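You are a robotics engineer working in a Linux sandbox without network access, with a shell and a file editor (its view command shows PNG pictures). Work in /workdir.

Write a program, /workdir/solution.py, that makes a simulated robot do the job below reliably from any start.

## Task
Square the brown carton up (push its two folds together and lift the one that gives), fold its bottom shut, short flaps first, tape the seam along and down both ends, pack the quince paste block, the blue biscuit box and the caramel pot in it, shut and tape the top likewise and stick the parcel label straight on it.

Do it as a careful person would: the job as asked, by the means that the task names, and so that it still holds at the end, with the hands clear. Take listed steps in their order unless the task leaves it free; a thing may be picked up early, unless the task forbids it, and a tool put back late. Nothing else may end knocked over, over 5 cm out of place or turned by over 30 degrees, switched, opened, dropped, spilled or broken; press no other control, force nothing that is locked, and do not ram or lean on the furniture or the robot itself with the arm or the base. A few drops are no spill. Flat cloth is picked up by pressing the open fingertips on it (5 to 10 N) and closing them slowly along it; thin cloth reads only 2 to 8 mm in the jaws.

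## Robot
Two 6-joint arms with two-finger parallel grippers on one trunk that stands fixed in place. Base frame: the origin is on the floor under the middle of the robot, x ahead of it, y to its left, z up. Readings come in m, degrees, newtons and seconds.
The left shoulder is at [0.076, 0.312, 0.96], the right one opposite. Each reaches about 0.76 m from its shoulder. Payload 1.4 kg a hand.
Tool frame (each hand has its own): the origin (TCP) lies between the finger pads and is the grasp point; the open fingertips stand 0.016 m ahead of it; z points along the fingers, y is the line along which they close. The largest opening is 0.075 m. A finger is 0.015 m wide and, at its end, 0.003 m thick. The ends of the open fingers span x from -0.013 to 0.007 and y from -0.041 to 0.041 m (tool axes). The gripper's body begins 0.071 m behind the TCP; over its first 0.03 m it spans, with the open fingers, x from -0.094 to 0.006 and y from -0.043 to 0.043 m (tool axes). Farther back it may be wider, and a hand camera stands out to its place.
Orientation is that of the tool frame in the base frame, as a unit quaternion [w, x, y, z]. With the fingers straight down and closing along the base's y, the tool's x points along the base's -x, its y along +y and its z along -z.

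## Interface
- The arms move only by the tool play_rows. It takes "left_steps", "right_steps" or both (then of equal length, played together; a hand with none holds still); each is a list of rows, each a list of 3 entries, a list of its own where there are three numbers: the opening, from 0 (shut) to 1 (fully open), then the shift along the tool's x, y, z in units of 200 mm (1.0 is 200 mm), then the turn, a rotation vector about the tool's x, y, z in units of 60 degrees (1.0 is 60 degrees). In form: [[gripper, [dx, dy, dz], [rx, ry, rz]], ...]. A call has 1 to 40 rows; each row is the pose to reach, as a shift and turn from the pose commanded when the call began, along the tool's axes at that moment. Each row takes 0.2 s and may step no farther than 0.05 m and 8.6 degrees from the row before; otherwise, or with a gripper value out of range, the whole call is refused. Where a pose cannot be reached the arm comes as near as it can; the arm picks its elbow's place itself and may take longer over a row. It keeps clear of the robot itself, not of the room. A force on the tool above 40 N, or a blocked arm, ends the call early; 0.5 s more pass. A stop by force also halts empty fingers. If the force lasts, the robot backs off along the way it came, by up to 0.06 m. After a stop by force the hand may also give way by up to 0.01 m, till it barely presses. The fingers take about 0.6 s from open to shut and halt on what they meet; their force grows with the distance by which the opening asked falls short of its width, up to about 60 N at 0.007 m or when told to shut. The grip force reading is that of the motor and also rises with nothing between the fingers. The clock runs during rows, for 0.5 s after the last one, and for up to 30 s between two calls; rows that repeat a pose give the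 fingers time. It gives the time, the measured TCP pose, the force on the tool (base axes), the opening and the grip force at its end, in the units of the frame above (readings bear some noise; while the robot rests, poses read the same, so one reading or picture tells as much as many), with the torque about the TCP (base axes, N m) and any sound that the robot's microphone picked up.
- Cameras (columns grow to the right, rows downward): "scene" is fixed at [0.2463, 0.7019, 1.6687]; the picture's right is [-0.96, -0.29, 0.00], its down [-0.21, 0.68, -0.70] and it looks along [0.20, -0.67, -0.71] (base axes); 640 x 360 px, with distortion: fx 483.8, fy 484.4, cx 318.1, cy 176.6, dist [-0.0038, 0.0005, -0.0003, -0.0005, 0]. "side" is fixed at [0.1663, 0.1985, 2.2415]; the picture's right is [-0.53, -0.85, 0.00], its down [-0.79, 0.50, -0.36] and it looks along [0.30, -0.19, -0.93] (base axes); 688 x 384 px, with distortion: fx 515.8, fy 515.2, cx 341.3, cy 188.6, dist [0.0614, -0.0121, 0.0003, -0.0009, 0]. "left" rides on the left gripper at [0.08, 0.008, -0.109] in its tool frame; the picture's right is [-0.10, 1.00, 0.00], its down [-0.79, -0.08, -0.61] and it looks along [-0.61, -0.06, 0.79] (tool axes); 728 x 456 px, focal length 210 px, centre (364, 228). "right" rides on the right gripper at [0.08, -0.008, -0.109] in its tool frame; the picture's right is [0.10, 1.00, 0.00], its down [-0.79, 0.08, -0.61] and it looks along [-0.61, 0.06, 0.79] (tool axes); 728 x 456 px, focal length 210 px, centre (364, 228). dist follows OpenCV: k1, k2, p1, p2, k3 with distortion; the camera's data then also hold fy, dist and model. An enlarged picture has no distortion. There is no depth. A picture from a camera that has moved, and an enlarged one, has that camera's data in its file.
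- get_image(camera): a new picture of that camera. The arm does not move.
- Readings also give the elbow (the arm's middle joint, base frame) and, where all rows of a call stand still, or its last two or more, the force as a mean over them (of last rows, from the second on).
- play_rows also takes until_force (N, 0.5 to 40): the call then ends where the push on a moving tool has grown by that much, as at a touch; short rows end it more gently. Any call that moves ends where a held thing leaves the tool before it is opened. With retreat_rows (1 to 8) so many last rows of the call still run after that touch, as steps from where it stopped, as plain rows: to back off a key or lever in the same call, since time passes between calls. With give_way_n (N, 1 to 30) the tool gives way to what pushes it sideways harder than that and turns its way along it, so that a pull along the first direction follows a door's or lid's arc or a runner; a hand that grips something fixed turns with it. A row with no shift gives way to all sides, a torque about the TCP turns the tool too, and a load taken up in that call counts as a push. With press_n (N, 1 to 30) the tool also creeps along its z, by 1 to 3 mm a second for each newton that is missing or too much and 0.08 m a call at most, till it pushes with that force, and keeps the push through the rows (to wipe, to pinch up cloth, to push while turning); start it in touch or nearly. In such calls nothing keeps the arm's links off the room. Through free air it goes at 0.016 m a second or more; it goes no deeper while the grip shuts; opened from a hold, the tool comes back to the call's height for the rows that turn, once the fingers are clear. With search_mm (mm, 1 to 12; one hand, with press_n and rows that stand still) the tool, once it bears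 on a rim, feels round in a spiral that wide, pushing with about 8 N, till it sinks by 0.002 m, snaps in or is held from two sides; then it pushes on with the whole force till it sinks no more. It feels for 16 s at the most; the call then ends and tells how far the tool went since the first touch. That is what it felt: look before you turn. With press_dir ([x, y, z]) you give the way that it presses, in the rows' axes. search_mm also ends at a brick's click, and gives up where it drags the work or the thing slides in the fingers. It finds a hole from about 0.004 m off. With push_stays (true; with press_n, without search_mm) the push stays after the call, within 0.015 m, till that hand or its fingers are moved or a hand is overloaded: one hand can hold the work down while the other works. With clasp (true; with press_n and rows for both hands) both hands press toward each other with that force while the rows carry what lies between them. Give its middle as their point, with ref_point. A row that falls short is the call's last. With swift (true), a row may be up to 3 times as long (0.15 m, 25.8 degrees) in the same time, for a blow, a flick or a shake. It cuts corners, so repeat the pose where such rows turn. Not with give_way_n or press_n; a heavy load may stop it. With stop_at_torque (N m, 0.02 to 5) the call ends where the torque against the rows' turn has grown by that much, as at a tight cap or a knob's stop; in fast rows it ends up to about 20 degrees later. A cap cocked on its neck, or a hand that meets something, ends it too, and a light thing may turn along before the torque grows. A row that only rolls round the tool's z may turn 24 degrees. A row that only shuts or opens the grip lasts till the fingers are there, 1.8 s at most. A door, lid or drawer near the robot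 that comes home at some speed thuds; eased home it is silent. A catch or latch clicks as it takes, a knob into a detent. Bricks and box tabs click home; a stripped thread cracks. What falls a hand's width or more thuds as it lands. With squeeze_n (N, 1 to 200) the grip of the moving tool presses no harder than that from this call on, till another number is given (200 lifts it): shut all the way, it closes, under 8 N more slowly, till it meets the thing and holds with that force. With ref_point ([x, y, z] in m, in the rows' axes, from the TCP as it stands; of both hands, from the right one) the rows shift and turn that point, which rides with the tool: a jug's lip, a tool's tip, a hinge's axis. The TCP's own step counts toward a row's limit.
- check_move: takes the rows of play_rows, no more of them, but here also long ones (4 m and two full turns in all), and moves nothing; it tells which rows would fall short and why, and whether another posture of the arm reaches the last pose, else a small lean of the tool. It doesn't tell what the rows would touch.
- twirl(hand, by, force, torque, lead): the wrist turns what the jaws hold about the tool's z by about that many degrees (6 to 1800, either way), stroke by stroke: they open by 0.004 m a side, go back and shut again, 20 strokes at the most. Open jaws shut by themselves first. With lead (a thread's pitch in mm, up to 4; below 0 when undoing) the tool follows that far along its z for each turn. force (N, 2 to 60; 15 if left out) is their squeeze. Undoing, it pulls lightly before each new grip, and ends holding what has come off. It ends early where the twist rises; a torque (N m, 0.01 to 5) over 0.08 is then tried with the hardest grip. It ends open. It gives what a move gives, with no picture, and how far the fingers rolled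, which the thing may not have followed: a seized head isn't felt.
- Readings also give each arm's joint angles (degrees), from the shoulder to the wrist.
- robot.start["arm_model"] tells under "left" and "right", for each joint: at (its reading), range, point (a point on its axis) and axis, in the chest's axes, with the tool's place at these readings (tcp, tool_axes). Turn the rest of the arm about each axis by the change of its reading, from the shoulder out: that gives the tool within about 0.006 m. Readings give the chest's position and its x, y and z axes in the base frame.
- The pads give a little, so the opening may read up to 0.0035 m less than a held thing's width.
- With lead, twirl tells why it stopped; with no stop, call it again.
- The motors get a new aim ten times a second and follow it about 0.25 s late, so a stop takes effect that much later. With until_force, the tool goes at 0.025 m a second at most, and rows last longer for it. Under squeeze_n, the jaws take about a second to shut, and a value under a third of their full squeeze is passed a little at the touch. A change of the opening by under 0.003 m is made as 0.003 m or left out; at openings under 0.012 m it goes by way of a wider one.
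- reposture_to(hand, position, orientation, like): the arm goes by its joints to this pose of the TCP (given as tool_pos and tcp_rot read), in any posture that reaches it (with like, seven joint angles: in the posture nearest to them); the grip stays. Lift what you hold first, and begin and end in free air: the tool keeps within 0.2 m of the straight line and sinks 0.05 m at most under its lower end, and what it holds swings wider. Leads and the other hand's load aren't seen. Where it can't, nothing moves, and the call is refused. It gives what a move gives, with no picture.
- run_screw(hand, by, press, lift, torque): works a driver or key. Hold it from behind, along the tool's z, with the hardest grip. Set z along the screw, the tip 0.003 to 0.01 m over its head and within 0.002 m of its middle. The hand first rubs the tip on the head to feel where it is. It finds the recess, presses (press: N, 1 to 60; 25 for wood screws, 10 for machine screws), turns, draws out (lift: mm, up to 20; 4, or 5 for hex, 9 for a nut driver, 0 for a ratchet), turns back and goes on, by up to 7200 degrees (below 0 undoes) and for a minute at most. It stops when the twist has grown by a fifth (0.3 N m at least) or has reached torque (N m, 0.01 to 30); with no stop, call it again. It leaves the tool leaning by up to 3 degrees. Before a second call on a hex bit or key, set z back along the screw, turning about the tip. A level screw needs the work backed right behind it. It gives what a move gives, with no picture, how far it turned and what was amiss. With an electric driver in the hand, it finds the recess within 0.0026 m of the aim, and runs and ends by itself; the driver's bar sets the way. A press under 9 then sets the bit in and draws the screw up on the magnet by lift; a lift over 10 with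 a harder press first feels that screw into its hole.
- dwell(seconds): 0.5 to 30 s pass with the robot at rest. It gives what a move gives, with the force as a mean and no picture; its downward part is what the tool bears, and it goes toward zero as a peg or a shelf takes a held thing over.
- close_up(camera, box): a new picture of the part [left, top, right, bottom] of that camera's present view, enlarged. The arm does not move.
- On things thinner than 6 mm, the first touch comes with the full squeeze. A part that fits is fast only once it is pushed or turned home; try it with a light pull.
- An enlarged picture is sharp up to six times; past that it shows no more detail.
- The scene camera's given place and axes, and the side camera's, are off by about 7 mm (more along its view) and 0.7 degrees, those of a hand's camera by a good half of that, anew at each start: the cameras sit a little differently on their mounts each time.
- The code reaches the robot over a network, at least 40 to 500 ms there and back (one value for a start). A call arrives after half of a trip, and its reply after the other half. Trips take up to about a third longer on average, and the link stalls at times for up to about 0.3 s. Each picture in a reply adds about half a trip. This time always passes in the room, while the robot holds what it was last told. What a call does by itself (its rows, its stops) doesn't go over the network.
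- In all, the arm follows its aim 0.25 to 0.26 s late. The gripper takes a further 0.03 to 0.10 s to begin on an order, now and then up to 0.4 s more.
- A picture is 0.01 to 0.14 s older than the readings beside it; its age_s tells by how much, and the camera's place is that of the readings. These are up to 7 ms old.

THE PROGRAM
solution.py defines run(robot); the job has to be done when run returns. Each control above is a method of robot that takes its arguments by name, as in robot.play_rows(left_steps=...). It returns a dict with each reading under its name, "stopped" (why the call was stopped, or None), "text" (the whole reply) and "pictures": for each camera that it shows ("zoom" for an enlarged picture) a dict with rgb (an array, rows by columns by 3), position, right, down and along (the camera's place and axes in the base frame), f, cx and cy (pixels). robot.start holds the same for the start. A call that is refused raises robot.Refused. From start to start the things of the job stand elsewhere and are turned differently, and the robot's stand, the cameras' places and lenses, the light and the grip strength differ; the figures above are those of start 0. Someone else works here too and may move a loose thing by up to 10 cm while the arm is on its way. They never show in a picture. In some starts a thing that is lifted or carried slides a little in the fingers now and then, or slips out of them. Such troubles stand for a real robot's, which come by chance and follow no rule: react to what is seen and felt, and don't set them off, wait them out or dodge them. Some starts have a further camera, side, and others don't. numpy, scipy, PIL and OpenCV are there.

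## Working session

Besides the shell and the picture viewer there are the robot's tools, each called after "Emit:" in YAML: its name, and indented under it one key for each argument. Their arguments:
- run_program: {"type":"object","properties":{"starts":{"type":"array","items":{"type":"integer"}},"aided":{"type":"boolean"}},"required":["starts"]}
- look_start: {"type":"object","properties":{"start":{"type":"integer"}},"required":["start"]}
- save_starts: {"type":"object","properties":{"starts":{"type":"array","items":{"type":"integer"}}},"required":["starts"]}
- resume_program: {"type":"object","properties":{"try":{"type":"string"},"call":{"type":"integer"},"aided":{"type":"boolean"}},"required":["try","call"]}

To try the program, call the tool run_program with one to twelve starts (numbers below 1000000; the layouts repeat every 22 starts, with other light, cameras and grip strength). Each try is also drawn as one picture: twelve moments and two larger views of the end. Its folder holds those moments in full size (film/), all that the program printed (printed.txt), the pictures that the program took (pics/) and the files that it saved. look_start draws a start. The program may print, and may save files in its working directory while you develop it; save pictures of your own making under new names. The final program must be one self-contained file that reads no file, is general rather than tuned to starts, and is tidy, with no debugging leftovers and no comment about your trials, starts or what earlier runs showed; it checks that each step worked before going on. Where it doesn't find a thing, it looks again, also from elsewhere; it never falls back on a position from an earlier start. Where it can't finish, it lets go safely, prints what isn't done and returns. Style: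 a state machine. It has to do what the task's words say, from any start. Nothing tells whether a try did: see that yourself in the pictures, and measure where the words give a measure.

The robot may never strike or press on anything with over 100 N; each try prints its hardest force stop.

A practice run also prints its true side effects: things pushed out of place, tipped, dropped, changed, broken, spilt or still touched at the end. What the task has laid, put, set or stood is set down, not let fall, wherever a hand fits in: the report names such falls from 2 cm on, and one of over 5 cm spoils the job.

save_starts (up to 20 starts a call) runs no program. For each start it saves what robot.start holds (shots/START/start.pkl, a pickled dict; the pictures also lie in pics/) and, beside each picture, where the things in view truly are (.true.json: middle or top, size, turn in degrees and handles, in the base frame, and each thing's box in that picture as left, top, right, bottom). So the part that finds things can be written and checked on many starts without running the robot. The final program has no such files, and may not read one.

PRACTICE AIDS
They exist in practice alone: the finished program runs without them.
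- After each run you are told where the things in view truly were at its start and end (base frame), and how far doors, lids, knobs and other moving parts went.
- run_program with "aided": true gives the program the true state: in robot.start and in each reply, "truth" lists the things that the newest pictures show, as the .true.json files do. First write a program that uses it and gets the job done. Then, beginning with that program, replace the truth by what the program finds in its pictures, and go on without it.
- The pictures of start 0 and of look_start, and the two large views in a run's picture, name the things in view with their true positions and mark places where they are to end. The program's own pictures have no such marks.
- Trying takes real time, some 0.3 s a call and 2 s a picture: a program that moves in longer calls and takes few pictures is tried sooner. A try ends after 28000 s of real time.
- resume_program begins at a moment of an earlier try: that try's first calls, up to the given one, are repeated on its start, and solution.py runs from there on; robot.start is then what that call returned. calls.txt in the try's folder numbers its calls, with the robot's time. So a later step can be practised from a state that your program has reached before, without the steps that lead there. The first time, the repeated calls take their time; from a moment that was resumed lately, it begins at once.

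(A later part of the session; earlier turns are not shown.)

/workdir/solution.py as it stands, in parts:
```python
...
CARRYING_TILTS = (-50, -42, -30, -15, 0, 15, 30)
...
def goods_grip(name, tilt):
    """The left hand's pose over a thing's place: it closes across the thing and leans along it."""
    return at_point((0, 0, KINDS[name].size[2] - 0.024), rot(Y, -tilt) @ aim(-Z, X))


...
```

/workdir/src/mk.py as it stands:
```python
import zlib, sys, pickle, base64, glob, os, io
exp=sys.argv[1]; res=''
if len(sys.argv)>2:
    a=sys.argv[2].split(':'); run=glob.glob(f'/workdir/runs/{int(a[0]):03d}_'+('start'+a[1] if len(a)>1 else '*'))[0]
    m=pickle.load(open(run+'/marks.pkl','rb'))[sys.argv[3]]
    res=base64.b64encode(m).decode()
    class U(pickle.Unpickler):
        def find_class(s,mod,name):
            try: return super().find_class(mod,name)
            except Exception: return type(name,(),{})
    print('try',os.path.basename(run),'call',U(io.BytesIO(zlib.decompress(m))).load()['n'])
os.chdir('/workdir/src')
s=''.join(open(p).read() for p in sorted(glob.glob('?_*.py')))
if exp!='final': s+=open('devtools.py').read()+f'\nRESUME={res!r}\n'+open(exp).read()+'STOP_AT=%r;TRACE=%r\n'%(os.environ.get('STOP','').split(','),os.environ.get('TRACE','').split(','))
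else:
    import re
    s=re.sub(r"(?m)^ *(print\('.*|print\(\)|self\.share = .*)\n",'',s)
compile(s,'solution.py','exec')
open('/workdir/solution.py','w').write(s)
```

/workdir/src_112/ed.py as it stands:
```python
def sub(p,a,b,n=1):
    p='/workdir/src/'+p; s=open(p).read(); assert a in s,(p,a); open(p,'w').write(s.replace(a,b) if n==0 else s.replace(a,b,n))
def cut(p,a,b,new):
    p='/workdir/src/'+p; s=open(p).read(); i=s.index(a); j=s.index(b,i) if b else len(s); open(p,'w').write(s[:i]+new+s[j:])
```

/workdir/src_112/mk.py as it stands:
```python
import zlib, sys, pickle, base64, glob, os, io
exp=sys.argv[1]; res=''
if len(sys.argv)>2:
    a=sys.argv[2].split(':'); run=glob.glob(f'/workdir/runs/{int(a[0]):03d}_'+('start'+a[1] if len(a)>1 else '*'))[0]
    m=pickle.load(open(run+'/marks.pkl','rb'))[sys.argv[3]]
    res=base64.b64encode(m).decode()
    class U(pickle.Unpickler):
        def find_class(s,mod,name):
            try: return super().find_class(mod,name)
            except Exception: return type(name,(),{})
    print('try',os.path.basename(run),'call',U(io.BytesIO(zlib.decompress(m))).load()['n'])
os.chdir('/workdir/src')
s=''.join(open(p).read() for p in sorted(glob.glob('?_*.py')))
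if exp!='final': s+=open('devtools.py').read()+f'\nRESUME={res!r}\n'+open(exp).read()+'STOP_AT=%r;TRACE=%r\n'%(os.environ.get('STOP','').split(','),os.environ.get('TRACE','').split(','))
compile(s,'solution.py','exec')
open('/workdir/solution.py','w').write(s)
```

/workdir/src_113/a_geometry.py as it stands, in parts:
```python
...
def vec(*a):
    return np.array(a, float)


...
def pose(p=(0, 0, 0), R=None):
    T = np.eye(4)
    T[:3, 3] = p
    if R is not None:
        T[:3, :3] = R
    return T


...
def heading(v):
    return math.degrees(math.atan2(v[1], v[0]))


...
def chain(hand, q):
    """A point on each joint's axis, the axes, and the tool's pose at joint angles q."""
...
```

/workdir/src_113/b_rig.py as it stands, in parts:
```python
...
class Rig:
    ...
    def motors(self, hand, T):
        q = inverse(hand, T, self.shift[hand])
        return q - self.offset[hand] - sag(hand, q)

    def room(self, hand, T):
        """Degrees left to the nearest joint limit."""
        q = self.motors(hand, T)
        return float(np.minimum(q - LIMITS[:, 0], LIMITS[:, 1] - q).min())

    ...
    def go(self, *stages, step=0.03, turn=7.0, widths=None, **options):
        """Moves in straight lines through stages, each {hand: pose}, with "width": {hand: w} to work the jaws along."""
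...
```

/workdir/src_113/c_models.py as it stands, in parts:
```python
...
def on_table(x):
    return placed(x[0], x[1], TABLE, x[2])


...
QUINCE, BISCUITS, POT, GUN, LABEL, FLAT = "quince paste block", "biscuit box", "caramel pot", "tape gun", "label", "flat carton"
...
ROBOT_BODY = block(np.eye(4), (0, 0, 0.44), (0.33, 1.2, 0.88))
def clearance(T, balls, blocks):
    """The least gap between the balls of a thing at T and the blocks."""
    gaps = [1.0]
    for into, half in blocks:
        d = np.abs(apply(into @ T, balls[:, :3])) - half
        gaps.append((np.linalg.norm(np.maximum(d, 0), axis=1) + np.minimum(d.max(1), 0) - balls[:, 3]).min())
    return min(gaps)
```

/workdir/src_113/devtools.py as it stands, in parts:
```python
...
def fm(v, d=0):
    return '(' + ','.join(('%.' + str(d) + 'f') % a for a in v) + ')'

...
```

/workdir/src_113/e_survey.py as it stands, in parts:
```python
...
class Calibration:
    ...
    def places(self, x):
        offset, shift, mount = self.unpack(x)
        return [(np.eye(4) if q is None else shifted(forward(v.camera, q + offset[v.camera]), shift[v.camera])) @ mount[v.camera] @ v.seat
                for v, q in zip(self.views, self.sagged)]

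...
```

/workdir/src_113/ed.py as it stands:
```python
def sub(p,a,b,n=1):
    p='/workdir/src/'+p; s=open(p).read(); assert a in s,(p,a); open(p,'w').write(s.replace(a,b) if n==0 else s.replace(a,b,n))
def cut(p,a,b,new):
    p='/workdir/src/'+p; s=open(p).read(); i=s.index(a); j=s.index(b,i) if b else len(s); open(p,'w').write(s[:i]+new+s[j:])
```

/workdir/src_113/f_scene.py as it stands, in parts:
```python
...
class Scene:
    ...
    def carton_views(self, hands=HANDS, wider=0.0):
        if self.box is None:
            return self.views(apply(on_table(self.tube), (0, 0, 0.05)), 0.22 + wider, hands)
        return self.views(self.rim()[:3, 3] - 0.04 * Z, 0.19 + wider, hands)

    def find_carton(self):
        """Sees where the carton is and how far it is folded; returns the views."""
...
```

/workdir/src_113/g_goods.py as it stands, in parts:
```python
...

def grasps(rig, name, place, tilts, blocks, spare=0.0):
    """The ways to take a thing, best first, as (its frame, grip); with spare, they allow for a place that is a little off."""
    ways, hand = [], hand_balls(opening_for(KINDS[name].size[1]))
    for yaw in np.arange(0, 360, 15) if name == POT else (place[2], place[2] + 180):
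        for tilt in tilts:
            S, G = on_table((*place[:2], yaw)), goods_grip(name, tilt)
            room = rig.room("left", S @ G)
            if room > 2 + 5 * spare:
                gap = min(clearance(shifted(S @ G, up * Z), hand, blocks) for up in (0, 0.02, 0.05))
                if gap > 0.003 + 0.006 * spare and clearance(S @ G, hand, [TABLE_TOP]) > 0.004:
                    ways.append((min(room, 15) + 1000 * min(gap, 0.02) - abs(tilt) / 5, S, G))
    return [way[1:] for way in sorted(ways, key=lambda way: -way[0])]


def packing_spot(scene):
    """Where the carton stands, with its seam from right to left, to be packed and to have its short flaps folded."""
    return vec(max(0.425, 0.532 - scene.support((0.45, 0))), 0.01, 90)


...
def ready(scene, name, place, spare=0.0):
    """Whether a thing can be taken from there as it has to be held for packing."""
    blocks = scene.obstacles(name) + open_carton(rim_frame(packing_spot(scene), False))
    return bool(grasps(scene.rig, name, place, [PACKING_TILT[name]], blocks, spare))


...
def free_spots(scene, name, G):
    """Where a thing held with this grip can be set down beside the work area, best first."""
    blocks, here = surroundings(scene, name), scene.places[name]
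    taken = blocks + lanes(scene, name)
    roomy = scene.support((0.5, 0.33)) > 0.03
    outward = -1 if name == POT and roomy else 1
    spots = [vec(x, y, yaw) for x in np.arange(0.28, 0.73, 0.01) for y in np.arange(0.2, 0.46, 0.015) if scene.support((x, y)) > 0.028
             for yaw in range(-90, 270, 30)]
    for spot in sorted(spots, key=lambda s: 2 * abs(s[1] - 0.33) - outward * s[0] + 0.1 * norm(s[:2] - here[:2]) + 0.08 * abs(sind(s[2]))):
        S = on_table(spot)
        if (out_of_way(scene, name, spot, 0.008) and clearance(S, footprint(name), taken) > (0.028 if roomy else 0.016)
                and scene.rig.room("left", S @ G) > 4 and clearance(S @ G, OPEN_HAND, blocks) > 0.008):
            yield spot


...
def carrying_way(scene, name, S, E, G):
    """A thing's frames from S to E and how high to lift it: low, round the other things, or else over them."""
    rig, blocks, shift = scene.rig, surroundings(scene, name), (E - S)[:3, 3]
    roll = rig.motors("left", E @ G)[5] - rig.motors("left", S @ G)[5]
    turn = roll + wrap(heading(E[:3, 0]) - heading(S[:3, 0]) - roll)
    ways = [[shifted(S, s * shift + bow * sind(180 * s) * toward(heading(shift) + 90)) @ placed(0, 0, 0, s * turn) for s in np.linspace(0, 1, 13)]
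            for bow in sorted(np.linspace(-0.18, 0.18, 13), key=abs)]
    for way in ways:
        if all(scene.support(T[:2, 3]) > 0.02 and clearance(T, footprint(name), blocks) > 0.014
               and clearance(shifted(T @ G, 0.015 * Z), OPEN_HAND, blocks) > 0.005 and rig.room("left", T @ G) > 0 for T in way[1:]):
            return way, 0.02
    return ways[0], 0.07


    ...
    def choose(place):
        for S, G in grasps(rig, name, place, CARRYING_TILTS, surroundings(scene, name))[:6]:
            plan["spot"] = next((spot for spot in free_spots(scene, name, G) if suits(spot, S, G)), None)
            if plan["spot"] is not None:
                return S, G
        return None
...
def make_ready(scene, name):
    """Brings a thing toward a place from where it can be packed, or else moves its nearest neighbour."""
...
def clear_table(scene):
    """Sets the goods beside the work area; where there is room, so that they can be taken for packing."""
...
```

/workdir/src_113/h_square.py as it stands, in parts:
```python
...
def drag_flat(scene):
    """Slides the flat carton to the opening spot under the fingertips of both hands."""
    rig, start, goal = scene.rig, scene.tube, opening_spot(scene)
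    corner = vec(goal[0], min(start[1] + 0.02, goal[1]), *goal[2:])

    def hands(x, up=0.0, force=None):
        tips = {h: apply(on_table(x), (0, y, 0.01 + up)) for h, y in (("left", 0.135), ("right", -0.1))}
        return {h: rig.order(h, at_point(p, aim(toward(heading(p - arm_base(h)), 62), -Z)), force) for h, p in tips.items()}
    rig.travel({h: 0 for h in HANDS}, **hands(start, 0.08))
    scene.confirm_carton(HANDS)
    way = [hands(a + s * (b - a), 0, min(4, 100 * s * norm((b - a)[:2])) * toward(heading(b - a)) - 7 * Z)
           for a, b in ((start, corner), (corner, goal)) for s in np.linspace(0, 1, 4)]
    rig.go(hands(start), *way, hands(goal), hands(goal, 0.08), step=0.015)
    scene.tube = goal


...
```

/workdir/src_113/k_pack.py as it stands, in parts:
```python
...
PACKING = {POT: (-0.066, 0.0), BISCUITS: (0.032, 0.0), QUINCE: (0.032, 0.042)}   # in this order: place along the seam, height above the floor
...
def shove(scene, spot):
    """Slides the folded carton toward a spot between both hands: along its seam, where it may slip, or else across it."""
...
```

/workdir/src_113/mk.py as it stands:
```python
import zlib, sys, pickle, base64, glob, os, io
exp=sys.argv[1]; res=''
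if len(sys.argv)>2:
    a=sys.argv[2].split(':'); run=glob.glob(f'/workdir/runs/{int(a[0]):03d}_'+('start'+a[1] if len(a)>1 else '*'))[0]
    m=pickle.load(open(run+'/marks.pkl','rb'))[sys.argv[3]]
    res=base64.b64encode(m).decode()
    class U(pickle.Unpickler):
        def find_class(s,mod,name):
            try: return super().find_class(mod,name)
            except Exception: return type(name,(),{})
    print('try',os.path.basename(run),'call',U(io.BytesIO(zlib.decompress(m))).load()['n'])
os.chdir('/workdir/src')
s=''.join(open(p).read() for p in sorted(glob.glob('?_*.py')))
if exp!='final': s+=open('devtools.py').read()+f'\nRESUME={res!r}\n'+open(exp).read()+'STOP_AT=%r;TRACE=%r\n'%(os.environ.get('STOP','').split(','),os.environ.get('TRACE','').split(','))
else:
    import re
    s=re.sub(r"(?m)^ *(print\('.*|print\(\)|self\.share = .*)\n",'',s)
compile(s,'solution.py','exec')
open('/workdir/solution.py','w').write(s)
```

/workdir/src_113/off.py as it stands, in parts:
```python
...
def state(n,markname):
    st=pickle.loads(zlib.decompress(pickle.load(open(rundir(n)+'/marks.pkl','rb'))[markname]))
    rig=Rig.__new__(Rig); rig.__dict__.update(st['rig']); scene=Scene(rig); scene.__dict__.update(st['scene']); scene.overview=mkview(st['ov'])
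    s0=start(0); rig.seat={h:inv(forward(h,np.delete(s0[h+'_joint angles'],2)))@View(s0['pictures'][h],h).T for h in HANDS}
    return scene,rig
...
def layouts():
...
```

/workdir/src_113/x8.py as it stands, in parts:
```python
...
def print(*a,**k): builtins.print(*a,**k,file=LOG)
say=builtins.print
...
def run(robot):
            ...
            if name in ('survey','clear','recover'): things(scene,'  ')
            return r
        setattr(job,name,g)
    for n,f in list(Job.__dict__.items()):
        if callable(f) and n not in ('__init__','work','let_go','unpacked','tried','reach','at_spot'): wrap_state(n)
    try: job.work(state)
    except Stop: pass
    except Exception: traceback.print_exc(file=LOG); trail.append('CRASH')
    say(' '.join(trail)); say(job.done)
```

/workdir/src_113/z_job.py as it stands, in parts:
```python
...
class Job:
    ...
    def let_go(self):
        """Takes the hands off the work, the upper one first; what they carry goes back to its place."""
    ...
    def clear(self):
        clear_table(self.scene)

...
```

```bash
cd /workdir/src; cat > /tmp/d.py <<'E'
exec(open('/workdir/src/off.py').read())
q=vec(-8.6,8.1,170.9,-44.9,83.5,-8.5)
P=chain('left',q)[0]; print(P, clearance(pose(P[3]), vec((0,0,0,0.041)), [ROBOT_BODY]))
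scene,rig=state('114:101','clear37'); print(rig.shift,rig.offset)
for x in (0.28,0.31,0.33,0.35,0.37):
  o=[]
  for tilt in CARRYING_TILTS:
    T=on_table((x,0.335,180))@goods_grip(BISCUITS,tilt); w=chain('left',rig.motors('left',T))[0][3]
    o.append('%d:r%.0f c%.0f/%.0f'%(tilt,rig.room('left',T),1000*clearance(pose(w), vec((0,0,0,0.041)), [ROBOT_BODY]),1000*clearance(pose(w+rig.shift['left']*X), vec((0,0,0,0.041)), [ROBOT_BODY])))
  print(x,*o)
E
python3 /tmp/d.py; grep -h "robot's body" /workdir/runs/*/log.txt | cut -c1-170 | tail -12; grep -n cramped *.py | cut -c1-120
```

```text
[[0.06   0.3    0.96  ]
 [0.0798 0.303  0.96  ]
 [0.1166 0.3086 1.2214]
 [0.1801 0.3182 0.9775]
 [0.2326 0.3261 0.926 ]
 [0.2326 0.3261 0.926 ]] 0.05761347459041583
{'left': array([-0.0177,  0.0078,  0.0102]), 'right': array([0.0028, 0.0026, 0.0075])} {'left': array([-0.2602,  0.1827, -0.0369, -4.7059, -0.0814,  2.9963]), 'right': array([-0.1374, -0.2832,  0.1823, -0.3717, -0.8825,  1.968 ])}
0.28 -50:r-7 c26/26 -42:r-1 c48/48 -30:r11 c80/75 -15:r27 c128/117 0:r43 c176/162 15:r40 c223/207 30:r22 c267/249
0.31 -50:r-0 c26/26 -42:r6 c51/48 -30:r18 c94/85 -15:r34 c149/136 0:r51 c201/187 15:r35 c251/235 30:r16 c296/279
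0.33 -50:r4 c28/26 -42:r11 c59/52 -30:r23 c106/95 -15:r39 c164/150 0:r53 c219/204 15:r32 c270/253 30:r12 c316/298
0.35 -50:r9 c35/29 -42:r15 c69/60 -30:r27 c119/107 -15:r44 c180/166 0:r50 c237/221 15:r29 c289/272 30:r7 c335/318
0.37 -50:r13 c47/37 -42:r20 c82/71 -30:r32 c134/121 -15:r49 c197/182 0:r48 c255/239 15:r25 c308/291 30:r2 c355/338
   [377 play_rows] right hand out of reach, approached as far as the arm can: row 1 (row 1: the arm would meet the robot's body; short by 0.011 m and 1.0 degrees)
   [393 play_rows] right hand out of reach, approached as far as the arm can: row 1 (row 1: the arm would meet the robot's body; short by 0.003 m and 0.0 degrees)
   [398 play_rows] right hand out of reach, approached as far as the arm can: row 1 (row 1: the arm would meet the robot's body; short by 0.008 m and 1.0 degrees)
   [412 play_rows] right hand out of reach, approached as far as the arm can: row 1 (row 1: the arm would meet the robot's body; short by 0.006 m and 0.0 degrees)
   [417 play_rows] right hand out of reach, approached as far as the arm can: row 2 (row 2: the arm would meet the robot's body; short by 0.006 m and 1.0 degrees) | the r
   [328 play_rows] the right forearm leant on something, up to 43 N | hardest press of base, trunk or arm so far: 42 N | stopped in row 1 (right hand): the arm was blocke
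turn: stopped in row 1 (right hand): the arm was blocked (forearm on the robot's body); the commanded pose is now the measured one
   [333 play_rows] right hand out of reach, approached as far as the arm can: row 3 (row 3: the arm would meet the robot's body; short by 0.006 m and 1.0 degrees) | harde
   [349 play_rows] the right forearm leant on something, up to 43 N | hardest press of base, trunk or arm so far: 42 N | stopped in row 1 (right hand): the arm was blocke
turn: stopped in row 1 (right hand): the arm was blocked (forearm on the robot's body); the commanded pose is now the measured one
   [358 play_rows] right hand out of reach, approached as far as the arm can: row 3 (row 3: the arm would meet the robot's body; short by 0.005 m and 1.0 degrees) | harde
   [370 play_rows] right hand out of reach, approached as far as the arm can: row 1 (row 1: the arm would meet the robot's body; short by 0.005 m and 0.0 degrees) | the r
k_pack.py:32:def cramped(rig, stage):
k_pack.py:39:    """How far beyond its middle the carton has to be clasped for turning, lest the right wrist be cramped.
k_pack.py:42:                 if not cramped(scene.rig, clasp(scene.rim() @ pose((along, 0, -TURNING_DEPTH)), 0, 7, 0, 0
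k_pack.py:70:    hold = next((F for F in holds if not cramped(rig, clasp(W @ F, 90, 50, 0, 0.02))), holds[-1])
```

```bash
cd /workdir/src; PYTHONPATH=. python3 - <<'E'
from ed import *
sub('g_goods.py','''def grasps(rig, name, place, tilts, blocks, spare=0.0):''','''def low_room(rig, T):
    """The left arm's room at a pose low over the table, where a tightly folded arm would meet its own foot."""
    return min(rig.room("left", T), 169 - rig.motors("left", T)[2])


def grasps(rig, name, place, tilts, blocks, spare=0.0):''')
sub('g_goods.py','''            room = rig.room("left", S @ G)''','''            room = low_room(rig, S @ G)''')
sub('g_goods.py','''and scene.rig.room("left", S @ G) > 4 and''','''and low_room(scene.rig, S @ G) > 4 and''')
sub('g_goods.py','''and rig.room("left", T @ G) > 0 for T in way[1:])''','''and low_room(rig, T @ G) > 0 for T in way[1:])''')
sub('h_square.py','''    rig.go(hands(start), *way, hands(goal)''','''    rig.go(*[hands(start, up) for up in np.linspace(0.016, 0, 5)], *way, hands(goal)''')
E
cat > plan.py <<'E'
exec(open('/workdir/src/off.py').read())
from multiprocessing import Pool
import builtins
log=[]
def print(*a,**k): pass
def take_goods(scene,name,choose): return choose(scene.places[name])
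def set_down(scene,name,E,G,lift):
    scene.places[name]=vec(*E[:2,3],heading(E[:3,0])); log.append('%s%s%s e%.0f'%(name[0],fm(scene.places[name]*(1000,1000,1)),'^'*(lift>.03),scene.rig.motors('left',E@G)[2]))
def one(a):
    log.clear(); scene,rig=state(*a); rig.move=lambda *a,**k:None; scene.seek=lambda *a:None; scene.approach=lambda n,*a:log.append('draw '+n[0])
    try:
        clear_table(scene); scene.box=vec(*packing_spot(scene),90,0,0,0,0); scene.legs=False
        for n in PACKING:
            for _ in range(5):
                if ready(scene,n,scene.places[n]): break
                log.append('|'); make_ready(scene,n)
            else: log.append('NOT READY '+n)
            scene.places.pop(n)
    except Trouble as e: log.append('TROUBLE '+str(e))
    return a[0]+' '+' '.join(log)
with Pool(8) as p:
    for r in p.map(one,[('114:101','clear37')]+list(layouts().values())): builtins.print(r)
E
nproc; time python3 plan.py
```

```text
2
114:101 q(530,320,-120) e48 b(330,335,180) e164
100:22 b(520,335,180)^ e75 q(400,350,-90)^ e110
112:45 b(590,350,-60)^ e55
112:90 c(540,260,180) e41 b(430,260,-180) e116 q(680,260,-180) e36 | q(540,260,180) e118
112:47 q(540,305,180) e36 c(620,245,60)^ e34 b(410,305,-180) e76
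100:48 c(380,335,-180) e162 q(540,335,-180) e34 b(530,245,-180) e78
080:5 b(530,320,180) e34 c(660,320,180) e37 q(400,320,-180) e97
112:50 q(590,350,-60) e40 c(330,335,180) e154
100:51 b(540,335,180) e80 c(340,335,180) e122 q(540,245,-180) e79
112:74 c(430,335,-180) e91 b(590,335,120) e38 draw q draw q draw q draw q draw q draw q q(510,245,-180) e108
112:97 c(420,260,180)^ e96 q(720,260,180)^ e41 b(540,260,-180) e35 | q(540,260,180) e116
112:54 c(290,335,180) e134 q(550,335,150)^ e35 b(410,350,180) e100
112:55 b(540,335,180) e41 c(340,335,-180) e122 q(540,245,180) e39
114:100 c(540,260,180) e32 b(430,260,180) e131 q(300,260,180) e146
114:101 q(530,320,-120) e48 b(330,335,180) e164
100:80 b(550,335,180) e37 q(410,335,180) e124 draw c c(330,260,180) e159
100:37 b(540,335,-180)^ e37 draw q q(400,335,-180) e122
112:60 c(380,335,180) e112 b(540,335,-180) e105 q(540,245,-180) e45
100:61 q(540,350,180)^ e33 c(330,335,-180) e122 draw b
114:106 c(670,320,180) e39 q(540,320,180) e35 b(410,320,180) e137
112:63 b(600,365,-60)^ e42
112:64 b(540,335,180) e76 q(400,335,180)^ e102
100:21 b(550,320,180) e102 q(410,335,180)^ e104 c(340,245,180) e122
real	0m37.295s
user	1m12.094s
sys	0m0.154s
```

```bash
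cd /workdir/src; PYTHONPATH=. python3 - <<'E'
from ed import *
sub('x8.py','''    say(' '.join(trail)); say(job.done)''','''    if 'PEEK' in TRACE and 'labelled' in job.done:
        try:
            s=np.sign(scene.overview.T[1,3]+0.15)
            for k in range(2):
                shove(scene,vec(0.46,-0.1*s*0-0.05,s*(28,55)[k])); scene.find_carton()
        except Exception as e: print('peek',repr(e)); job.let_go()
        scene.carton_views()
    say(' '.join(t for t in trail if t[0] in '!C') or 'smooth run',len(trail),len(job.done))''')
E
TRACE=PEEK python3 mk.py x8.py
```

```text
(no output)
```

Emit:
run_program:
  starts: [112,113,114,115,116,117,118,119,120,121,122,123]
  aided: true

```text
start 112: the program ran to its end; ended at 1120 s after 586 calls; force stops 0; side effects: none; picture: runs/118_start112/film.png
truly, at the start (base frame, m): brown carton middle [0.492, -0.266, 0.742], turned -84.0 degrees; quince paste block middle [0.4, -0.07, 0.758], turned 143.0 degrees; brown carton inside top [0.448, -0.271, 0.813], turned -84.0 degrees; blue biscuit box middle [0.526, 0.034, 0.761], turned -80.0 degrees; caramel pot middle [0.39, 0.123, 0.764], turned -27.0 degrees; parcel label middle [0.659, -0.113, 0.815], turned -70.0 degrees; brown carton left bottom flap middle [0.407, -0.24, 0.748], turned to 0.0 degrees (shut 90.0, open 0.0); brown carton front bottom flap middle [0.407, -0.275, 0.742], turned to 0.0 degrees (shut 90.0, open 0.0); brown carton left wall middle [0.488, -0.231, 0.748], turned to 2.0 degrees (shut 90.0, open 0.0); brown carton back bottom flap middle [0.422, -0.415, 0.751], turned to 0.0 degrees (shut 90.0, open 0.0); brown carton right bottom flap middle [0.43, -0.449, 0.744], turned to -0.0 degrees (shut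 90.0, open 0.0); brown carton left top flap middle [0.57, -0.222, 0.748], turned to 0.0 degrees (shut 90.0, open 0.0); brown carton back wall middle [0.508, -0.405, 0.751], turned to 178.0 degrees (shut 90.0, open 0.0); brown carton front top flap middle [0.578, -0.256, 0.742], turned to 0.0 degrees (shut 90.0, open 0.0); brown carton right wall middle [0.512, -0.44, 0.744], turned to 2.0 degrees (shut 90.0, open 0.0); brown carton back top flap middle [0.594, -0.395, 0.751], turned to 0.0 degrees (shut 90.0, open 0.0)
truly, at the end (base frame, m): brown carton middle [0.505, -0.163, 0.792], turned -15.0 degrees; quince paste block middle [0.513, -0.241, 0.807], turned -14.0 degrees; brown carton inside top [0.486, -0.232, 0.748], turned -15.0 degrees; blue biscuit box middle [0.511, -0.243, 0.767], turned 165.0 degrees; caramel pot middle [0.417, -0.218, 0.771], turned -74.0 degrees; parcel label middle [0.495, -0.207, 0.846], turned -105.0 degrees; brown carton left top flap middle [0.418, -0.213, 0.839], turned to 89.8 degrees (shut 90.0, open 0.0); brown carton back top flap middle [0.477, -0.267, 0.843], turned to 90.2 degrees (shut 90.0, open 0.0); brown carton left wall middle [0.383, -0.204, 0.792], turned to 89.6 degrees (shut 90.0, open 0.0); brown carton front top flap middle [0.495, -0.197, 0.843], turned to 90.2 degrees (shut 90.0, open 0.0); brown carton back wall middle [0.468, -0.302, 0.792], turned to 90.4 degrees (shut 90.0, open 0.0); brown carton right top flap middle [0.555, -0.251, 0.839], turned to 89.8 degrees (shut 90.0, open 0.0); brown carton left bottom flap middle [0.418, -0.213, 0.745], turned to 89.7 degrees (shut 90.0, open 0.0); brown carton back bottom flap middle [0.477, -0.267, 0.742], turned to 90.0 degrees (shut 90.0, open 0.0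); brown carton right wall middle [0.589, -0.261, 0.792], turned to 89.6 degrees (shut 90.0, open 0.0); brown carton front bottom flap middle [0.495, -0.197, 0.742], turned to 90.0 degrees (shut 90.0, open 0.0)
truly, parts that move: brown carton left bottom flap turns from 90 (shut) to 0 (open) degrees: 0 at the start, 0 to 117.8 on the way, 89.7 at the end; brown carton front bottom flap turns from 90 (shut) to 0 (open) degrees: 0 at the start, 0 to 90.4 on the way, 90 at the end; brown carton left wall turns from 90 (shut) to 0 (open) degrees: 2 at the start, 2 to 135 on the way, 89.6 at the end; brown carton back bottom flap turns from 90 (shut) to 0 (open) degrees: 0 at the start, -12.9 to 90.4 on the way, 90 at the end; brown carton right bottom flap turns from 90 (shut) to 0 (open) degrees: -0 at the start, -0 to 117.5 on the way, 89.7 at the end; brown carton left top flap turns from 90 (shut) to 0 (open) degrees: 0 at the start, -77 to 117.4 on the way, 89.8 at the end; brown carton back wall turns from 90 (shut) to 0 (open) degrees: 178 at the start, 45 to 178 on the way, 90.4 at the end; brown carton front top flap turns from 90 (shut) to 0 (open) degrees: 0 at the start, -20.9 to 90.4 on the way, 90.2 at the end
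smooth run 21 8

start 113: the program ran to its end; ended at 1131 s after 618 calls; force stops 0; side effects: none; picture: runs/118_start113/film.png
truly, at the start (base frame, m): brown carton middle [0.483, -0.252, 0.742], turned -97.0 degrees; quince paste block middle [0.457, 0.197, 0.758], turned 27.0 degrees; brown carton inside top [0.439, -0.246, 0.813], turned -97.0 degrees; blue biscuit box middle [0.495, -0.01, 0.761], turned 64.0 degrees; caramel pot middle [0.577, 0.13, 0.764], turned 35.0 degrees; parcel label middle [0.755, 0.008, 0.815], turned -111.0 degrees; brown carton left bottom flap middle [0.406, -0.207, 0.748], turned to 0.0 degrees (shut 90.0, open 0.0); brown carton front bottom flap middle [0.397, -0.241, 0.742], turned to 0.0 degrees (shut 90.0, open 0.0); brown carton left wall middle [0.487, -0.217, 0.748], turned to 2.0 degrees (shut 90.0, open 0.0); brown carton back bottom flap middle [0.38, -0.38, 0.751], turned to 0.0 degrees (shut 90.0, open 0.0); brown carton back wall middle [0.466, -0.391, 0.751], turned to 178.0 degrees (shut 90.0, open 0.0); brown carton left top flap middle [0.569, -0.227, 0.748], turned to 0.0 degrees (shut 90.0, open 0.0); brown carton front top flap middle [0.569, -0.262, 0.742], turned to 0.0 degrees (shut 90.0, open 0.0); brown carton back top flap middle [0.552, -0.401, 0.751], turned to 0.0 degrees (shut 90.0, open 0.0)
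truly, at the end (base frame, m): brown carton middle [0.445, 0.017, 0.792], turned 44.0 degrees; quince paste block middle [0.51, -0.021, 0.806], turned -136.0 degrees; brown carton inside top [0.495, -0.034, 0.748], turned 44.0 degrees; blue biscuit box middle [0.517, -0.014, 0.768], turned -136.0 degrees; caramel pot middle [0.451, -0.081, 0.771], turned -11.0 degrees; parcel label middle [0.477, -0.014, 0.845], turned -45.0 degrees; brown carton front top flap middle [0.47, -0.009, 0.843], turned to 90.2 degrees (shut 90.0, open 0.0); brown carton left top flap middle [0.444, -0.084, 0.839], turned to 89.9 degrees (shut 90.0, open 0.0); brown carton left wall middle [0.419, -0.109, 0.792], turned to 89.9 degrees (shut 90.0, open 0.0); brown carton right top flap middle [0.546, 0.016, 0.839], turned to 89.9 degrees (shut 90.0, open 0.0); brown carton back top flap middle [0.521, -0.06, 0.843], turned to 90.2 degrees (shut 90.0, open 0.0); brown carton right wall middle [0.572, 0.04, 0.792], turned to 89.9 degrees (shut 90.0, open 0.0); brown carton front bottom flap middle [0.47, -0.009, 0.742], turned to 90.0 degrees (shut 90.0, open 0.0); brown carton left bottom flap middle [0.444, -0.084, 0.745], turned to 89.7 degrees (shut 90.0, open 0.0)
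truly, parts that move: brown carton left bottom flap turns from 90 (shut) to 0 (open) degrees: 0 at the start, 0 to 117.3 on the way, 89.7 at the end; brown carton front bottom flap turns from 90 (shut) to 0 (open) degrees: 0 at the start, -0.7 to 90.4 on the way, 90 at the end; brown carton left wall turns from 90 (shut) to 0 (open) degrees: 2 at the start, 2 to 135 on the way, 89.9 at the end; brown carton back bottom flap turns from 90 (shut) to 0 (open) degrees: 0 at the start, -12.1 to 90.4 on the way, 90 at the end; brown carton back wall turns from 90 (shut) to 0 (open) degrees: 178 at the start, 45 to 178 on the way, 90.1 at the end; brown carton left top flap turns from 90 (shut) to 0 (open) degrees: 0 at the start, -74.7 to 117.1 on the way, 89.9 at the end; brown carton front top flap turns from 90 (shut) to 0 (open) degrees: 0 at the start, -20.6 to 90.4 on the way, 90.2 at the end; brown carton back top flap turns from 90 (shut) to 0 (open) degrees: 0 at the start, -14.9 to 90.4 on the way, 90.2 at the end
smooth run 21 8

start 114: the program ran to its end; ended at 1166 s after 589 calls; force stops 0; side effects: none; picture: runs/118_start114/film.png
truly, at the start (base frame, m): brown carton middle [0.501, -0.182, 0.742], turned -92.0 degrees; quince paste block middle [0.415, 0.153, 0.758], turned 79.0 degrees; brown carton inside top [0.457, -0.181, 0.813], turned -92.0 degrees; blue biscuit box middle [0.528, 0.059, 0.761], turned 1.0 degrees; caramel pot middle [0.717, 0.164, 0.764], turned 160.0 degrees; parcel label middle [0.702, -0.113, 0.815], turned -79.0 degrees; brown carton back bottom flap middle [0.411, -0.32, 0.751], turned to 0.0 degrees (shut 90.0, open 0.0); brown carton front bottom flap middle [0.415, -0.18, 0.742],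 turned to 0.0 degrees (shut 90.0, open 0.0); brown carton left bottom flap middle [0.42, -0.145, 0.748], turned to 0.0 degrees (shut 90.0, open 0.0); brown carton back wall middle [0.497, -0.322, 0.751], turned to 178.0 degrees (shut 90.0, open 0.0); brown carton left wall middle [0.502, -0.147, 0.748], turned to 2.0 degrees (shut 90.0, open 0.0); brown carton back top flap middle [0.584, -0.324, 0.751], turned to 0.0 degrees (shut 90.0, open 0.0); brown carton front top flap middle [0.587, -0.184, 0.742], turned to 0.0 degrees (shut 90.0, open 0.0); brown carton left top flap middle [0.584, -0.149, 0.748], turned to 0.0 degrees (shut 90.0, open 0.0); label feeder middle [0.728, -0.108, 0.777], turned -79.0 degrees
truly, at the end (base frame, m): brown carton middle [0.454, 0.023, 0.792], turned 46.0 degrees; quince paste block middle [0.521, -0.014, 0.806], turned -135.0 degrees; brown carton inside top [0.506, -0.026, 0.748], turned 46.0 degrees; blue biscuit box middle [0.528, -0.007, 0.768], turned -135.0 degrees; caramel pot middle [0.465, -0.071, 0.771], turned 131.0 degrees; parcel label middle [0.487, -0.01, 0.845], turned -44.0 degrees; brown carton front top flap middle [0.48, -0.001, 0.843], turned to 90.2 degrees (shut 90.0, open 0.0); brown carton left top flap middle [0.457, -0.078, 0.839], turned to 89.9 degrees (shut 90.0, open 0.0); brown carton left wall middle [0.432, -0.104, 0.792], turned to 89.9 degrees (shut 90.0, open 0.0); brown carton right top flap middle [0.555, 0.025, 0.839], turned to 89.9 degrees (shut 90.0, open 0.0); brown carton right wall middle [0.58, 0.051, 0.792], turned to 89.9 degrees (shut 90.0, open 0.0); brown carton back top flap middle [0.532, -0.051, 0.843], turned to 90.2 degrees (shut 90.0, open 0.0); brown carton front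 bottom flap middle [0.48, -0.001, 0.742], turned to 90.0 degrees (shut 90.0, open 0.0); brown carton left bottom flap middle [0.457, -0.078, 0.745], turned to 89.7 degrees (shut 90.0, open 0.0)
truly, parts that move: brown carton back bottom flap turns from 90 (shut) to 0 (open) degrees: 0 at the start, -12.3 to 90.4 on the way, 90 at the end; brown carton front bottom flap turns from 90 (shut) to 0 (open) degrees: 0 at the start, -1.3 to 90.4 on the way, 90 at the end; brown carton left bottom flap turns from 90 (shut) to 0 (open) degrees: 0 at the start, 0 to 116.9 on the way, 89.7 at the end; brown carton back wall turns from 90 (shut) to 0 (open) degrees: 178 at the start, 45 to 178 on the way, 90.1 at the end; brown carton left wall turns from 90 (shut) to 0 (open) degrees: 2 at the start, 2 to 135 on the way, 89.9 at the end; brown carton back top flap turns from 90 (shut) to 0 (open) degrees: 0 at the start, -15.7 to 90.4 on the way, 90.2 at the end; brown carton front top flap turns from 90 (shut) to 0 (open) degrees: 0 at the start, -18.1 to 90.4 on the way, 90.2 at the end; brown carton left top flap turns from 90 (shut) to 0 (open) degrees: 0 at the start, -77.2 to 118.2 on the way, 89.9 at the end
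smooth run 20 8

start 115: the program ran to its end; ended at 1095 s after 690 calls; force stops 0; side effects: none; picture: runs/118_start115/film.png
truly, at the start (base frame, m): brown carton middle [0.452, -0.273, 0.742], turned -72.0 degrees; quince paste block middle [0.382, -0.014, 0.758], turned -116.0 degrees; brown carton inside top [0.409, -0.287, 0.813], turned -72.0 degrees; blue biscuit box middle [0.452, 0.155, 0.761], turned -137.0 degrees; caramel pot middle [0.536, 0.048, 0.764], turned -176.0 degrees; parcel label middle [0.684, -0.047, 0.815], turned -108.0 degrees; brown carton left bottom flap middle [0.362, -0.266, 0.748], turned to 0.0 degrees (shut 90.0, open 0.0); brown carton front bottom flap middle [0.37, -0.3, 0.742], turned to 0.0 degrees (shut 90.0, open 0.0); brown carton left wall middle [0.441, -0.24, 0.748], turned to 2.0 degrees (shut 90.0, open 0.0); brown carton back bottom flap middle [0.413, -0.433, 0.751], turned to 0.0 degrees (shut 90.0, open 0.0); brown carton left top flap middle [0.519, -0.214, 0.748], turned to 0.0 degrees (shut 90.0, open 0.0); brown carton right bottom flap middle [0.428, -0.465, 0.744], turned to -0.0 degrees (shut 90.0, open 0.0); brown carton back wall middle [0.495, -0.406, 0.751], turned to 178.0 degrees (shut 90.0, open 0.0); brown carton front top flap middle [0.534, -0.246, 0.742], turned to 0.0 degrees (shut 90.0, open 0.0); brown carton back top flap middle [0.577, -0.379, 0.751], turned to 0.0 degrees (shut 90.0, open 0.0)
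truly, at the end (base frame, m): brown carton middle [0.499, -0.116, 0.792], turned -9.0 degrees; quince paste block middle [0.508, -0.191, 0.806], turned 172.0 degrees; brown carton inside top [0.488, -0.186, 0.748], turned -9.0 degrees; blue biscuit box middle [0.512, -0.194, 0.767], turned -9.0 degrees; caramel pot middle [0.43, -0.182, 0.771], turned 86.0 degrees; parcel label middle [0.495, -0.16, 0.845], turned -99.0 degrees; brown carton left top flap middle [0.418, -0.175, 0.839], turned to 89.9 degrees (shut 90.0, open 0.0); brown carton back top flap middle [0.483, -0.222, 0.843], turned to 90.2 degrees (shut 90.0, open 0.0); brown carton left wall middle [0.383, -0.17, 0.792], turned to 89.5 degrees (shut 90.0, open 0.0); brown carton back wall middle [0.478, -0.258, 0.792], turned to 90.5 degrees (shut 90.0, open 0.0); brown carton front top flap middle [0.494, -0.151, 0.843], turned to 90.2 degrees (shut 90.0, open 0.0); brown carton right top flap middle [0.559, -0.198, 0.839], turned to 89.9 degrees (shut 90.0, open 0.0); brown carton left bottom flap middle [0.418, -0.175, 0.745], turned to 89.7 degrees (shut 90.0, open 0.0); brown carton back bottom flap middle [0.483, -0.222, 0.742], turned to 90.0 degrees (shut 90.0, open 0.0); brown carton right wall middle [0.594, -0.204, 0.792], turned to 89.5 degrees (shut 90.0, open 0.0); brown carton front bottom flap middle [0.494, -0.151, 0.742], turned to 90.0 degrees (shut 90.0, open 0.0)
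truly, parts that move: brown carton left bottom flap turns from 90 (shut) to 0 (open) degrees: 0 at the start, 0 to 117.3 on the way, 89.7 at the end; brown carton front bottom flap turns from 90 (shut) to 0 (open) degrees: 0 at the start, -2 to 90.4 on the way, 90 at the end; brown carton left wall turns from 90 (shut) to 0 (open) degrees: 2 at the start, 2 to 135 on the way, 89.5 at the end; brown carton back bottom flap turns from 90 (shut) to 0 (open) degrees: 0 at the start, -12 to 90.4 on the way, 90 at the end; brown carton left top flap turns from 90 (shut) to 0 (open) degrees: 0 at the start, -77.8 to 117.6 on the way, 89.9 at the end; brown carton right bottom flap turns from 90 (shut) to 0 (open) degrees: -0 at the start, -0 to 117.3 on the way, 89.7 at the end; brown carton back wall turns from 90 (shut) to 0 (open) degrees: 178 at the start, 45 to 178 on the way, 90.5 at the end; brown carton front top flap turns from 90 (shut) to 0 (open) degrees: 0 at the start, -21.6 to 90.4 on the way, 90.2 at the end
smooth run 21 8

start 116: the program ran to its end; ended at 1165 s after 608 calls; force stops 0; side effects: none; picture: runs/118_start116/film.png
truly, at the start (base frame, m): quince paste block middle [0.386, 0.178, 0.758], turned -8.0 degrees; brown carton inside top [0.45, -0.156, 0.813], turned -119.0 degrees; blue biscuit box middle [0.517, 0.248, 0.761], turned 111.0 degrees; caramel pot middle [0.55, 0.028, 0.764], turned -96.0 degrees; parcel label middle [0.678, 0.137, 0.815], turned -62.0 degrees; brown carton back bottom flap middle [0.345, -0.258, 0.751], turned to 0.0 degrees (shut 90.0, open 0.0); brown carton right bottom flap middle [0.331, -0.29, 0.744], turned to -0.0 degrees (shut 90.0, open 0.0); brown carton front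 bottom flap middle [0.413, -0.136, 0.742], turned to 0.0 degrees (shut 90.0, open 0.0); brown carton left bottom flap middle [0.434, -0.107, 0.748], turned to 0.0 degrees (shut 90.0, open 0.0); brown carton back wall middle [0.421, -0.3, 0.751], turned to 178.0 degrees (shut 90.0, open 0.0); brown carton right wall middle [0.403, -0.331, 0.744], turned to 2.0 degrees (shut 90.0, open 0.0); brown carton left wall middle [0.506, -0.147, 0.748], turned to 2.0 degrees (shut 90.0, open 0.0); brown carton back top flap middle [0.496, -0.342, 0.751], turned to 0.0 degrees (shut 90.0, open 0.0); brown carton right top flap middle [0.475, -0.371, 0.744], turned to -0.0 degrees (shut 90.0, open 0.0); brown carton front top flap middle [0.564, -0.22, 0.742], turned to 0.0 degrees (shut 90.0, open 0.0); brown carton left top flap middle [0.578, -0.188, 0.748], turned to 0.0 degrees (shut 90.0, open 0.0)
truly, at the end (base frame, m): brown carton middle [0.5, -0.113, 0.792], turned -8.0 degrees; quince paste block middle [0.511, -0.187, 0.806], turned 172.0 degrees; brown carton inside top [0.49, -0.184, 0.748], turned -8.0 degrees; blue biscuit box middle [0.52, -0.188, 0.768], turned 173.0 degrees; caramel pot middle [0.425, -0.177, 0.771], turned -134.0 degrees; parcel label middle [0.495, -0.154, 0.846], turned -96.0 degrees; brown carton left top flap middle [0.42, -0.174, 0.839], turned to 89.8 degrees (shut 90.0, open 0.0); brown carton back top flap middle [0.486, -0.22, 0.843], turned to 90.2 degrees (shut 90.0, open 0.0); brown carton left wall middle [0.384, -0.169, 0.792], turned to 89.4 degrees (shut 90.0, open 0.0); brown carton back wall middle [0.481, -0.255, 0.792], turned to 90.6 degrees (shut 90.0, open 0.0); brown carton front top flap middle [0.495, -0.148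, 0.843], turned to 90.2 degrees (shut 90.0, open 0.0); brown carton right top flap middle [0.561, -0.194, 0.839], turned to 89.8 degrees (shut 90.0, open 0.0); brown carton left bottom flap middle [0.42, -0.174, 0.745], turned to 89.7 degrees (shut 90.0, open 0.0); brown carton back bottom flap middle [0.486, -0.22, 0.742], turned to 90.0 degrees (shut 90.0, open 0.0); brown carton right wall middle [0.596, -0.199, 0.792], turned to 89.4 degrees (shut 90.0, open 0.0); brown carton front bottom flap middle [0.495, -0.148, 0.742], turned to 90.0 degrees (shut 90.0, open 0.0)
truly, parts that move: brown carton back bottom flap turns from 90 (shut) to 0 (open) degrees: 0 at the start, -12.7 to 90.3 on the way, 90 at the end; brown carton right bottom flap turns from 90 (shut) to 0 (open) degrees: -0 at the start, -0 to 117.6 on the way, 89.7 at the end; brown carton front bottom flap turns from 90 (shut) to 0 (open) degrees: 0 at the start, -1.5 to 90.4 on the way, 90 at the end; brown carton left bottom flap turns from 90 (shut) to 0 (open) degrees: 0 at the start, 0 to 117.7 on the way, 89.7 at the end; brown carton back wall turns from 90 (shut) to 0 (open) degrees: 178 at the start, 45 to 178 on the way, 90.6 at the end; brown carton right wall turns from 90 (shut) to 0 (open) degrees: 2 at the start, 2 to 135 on the way, 89.4 at the end; brown carton left wall turns from 90 (shut) to 0 (open) degrees: 2 at the start, 2 to 135 on the way, 89.4 at the end; brown carton back top flap turns from 90 (shut) to 0 (open) degrees: 0 at the start, -16.2 to 90.3 on the way, 90.2 at the end
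smooth run 21 8

start 117: the program ran to its end; ended at 1022 s after 613 calls; force stops 0; side effects: none; picture: runs/118_start117/film.png
truly, at the start (base frame, m): brown carton middle [0.415, -0.142, 0.742], turned -82.0 degrees; quince paste block middle [0.509, 0.036, 0.758], turned -140.0 degrees; brown carton inside top [0.371, -0.148, 0.813], turned -82.0 degrees; blue biscuit box middle [0.568, 0.183, 0.761], turned -59.0 degrees; caramel pot middle [0.398, 0.159, 0.764], turned 95.0 degrees; parcel label middle [0.699, 0.11, 0.815], turned -101.0 degrees; brown carton left bottom flap middle [0.329, -0.118, 0.748], turned to 0.0 degrees (shut 90.0, open 0.0); brown carton front bottom flap middle [0.33, -0.153, 0.742], turned to 0.0 degrees (shut 90.0, open 0.0); brown carton left wall middle [0.411, -0.107, 0.748], turned to 2.0 degrees (shut 90.0, open 0.0); brown carton left top flap middle [0.492, -0.096, 0.748], turned to 0.0 degrees (shut 90.0, open 0.0); brown carton back bottom flap middle [0.348, -0.292, 0.751], turned to 0.0 degrees (shut 90.0, open 0.0); brown carton front top flap middle [0.501, -0.13, 0.742], turned to 0.0 degrees (shut 90.0, open 0.0); brown carton back wall middle [0.434, -0.28, 0.751], turned to 178.0 degrees (shut 90.0, open 0.0); brown carton back top flap middle [0.52, -0.269, 0.751], turned to 0.0 degrees (shut 90.0, open 0.0)
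truly, at the end (base frame, m): brown carton middle [0.432, 0.015, 0.792], turned 46.0 degrees; quince paste block middle [0.505, -0.014, 0.807], turned 46.0 degrees; brown carton inside top [0.484, -0.034, 0.748], turned 46.0 degrees; blue biscuit box middle [0.504, -0.017, 0.767], turned -134.0 degrees; caramel pot middle [0.444, -0.078, 0.771], turned 155.0 degrees; parcel label middle [0.465, -0.013, 0.845], turned -43.0 degrees; brown carton front top flap middle [0.458, -0.009, 0.843], turned to 90.2 degrees (shut 90.0, open 0.0); brown carton right top flap middle [0.533, 0.017, 0.839], turned to 89.9 degrees (shut 90.0, open 0.0); brown carton left top flap middle [0.436, -0.086, 0.839], turned to 89.9 degrees (shut 90.0, open 0.0); brown carton left wall middle [0.411, -0.112, 0.792], turned to 90.0 degrees (shut 90.0, open 0.0); brown carton right wall middle [0.558, 0.043, 0.792], turned to 90.0 degrees (shut 90.0, open 0.0); brown carton back top flap middle [0.511, -0.059, 0.843], turned to 90.2 degrees (shut 90.0, open 0.0); brown carton front bottom flap middle [0.458, -0.009, 0.742], turned to 90.0 degrees (shut 90.0, open 0.0)
truly, parts that move: brown carton left bottom flap turns from 90 (shut) to 0 (open) degrees: 0 at the start, 0 to 117.4 on the way, 89.7 at the end; brown carton front bottom flap turns from 90 (shut) to 0 (open) degrees: 0 at the start, 0 to 90.4 on the way, 90 at the end; brown carton left wall turns from 90 (shut) to 0 (open) degrees: 2 at the start, 2 to 135 on the way, 90 at the end; brown carton left top flap turns from 90 (shut) to 0 (open) degrees: 0 at the start, -81.7 to 117.3 on the way, 89.9 at the end; brown carton back bottom flap turns from 90 (shut) to 0 (open) degrees: 0 at the start, -11.8 to 90.4 on the way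, 90 at the end; brown carton front top flap turns from 90 (shut) to 0 (open) degrees: 0 at the start, -16.4 to 90.4 on the way, 90.2 at the end; brown carton back wall turns from 90 (shut) to 0 (open) degrees: 178 at the start, 45 to 178 on the way, 90 at the end; brown carton back top flap turns from 90 (shut) to 0 (open) degrees: 0 at the start, -16.5 to 90.4 on the way, 90.2 at the end
!126[the carton has moved] 23 8

start 118: the program ran to its end; ended at 1252 s after 761 calls; force stops 0; side effects: none; picture: runs/118_start118/film.png
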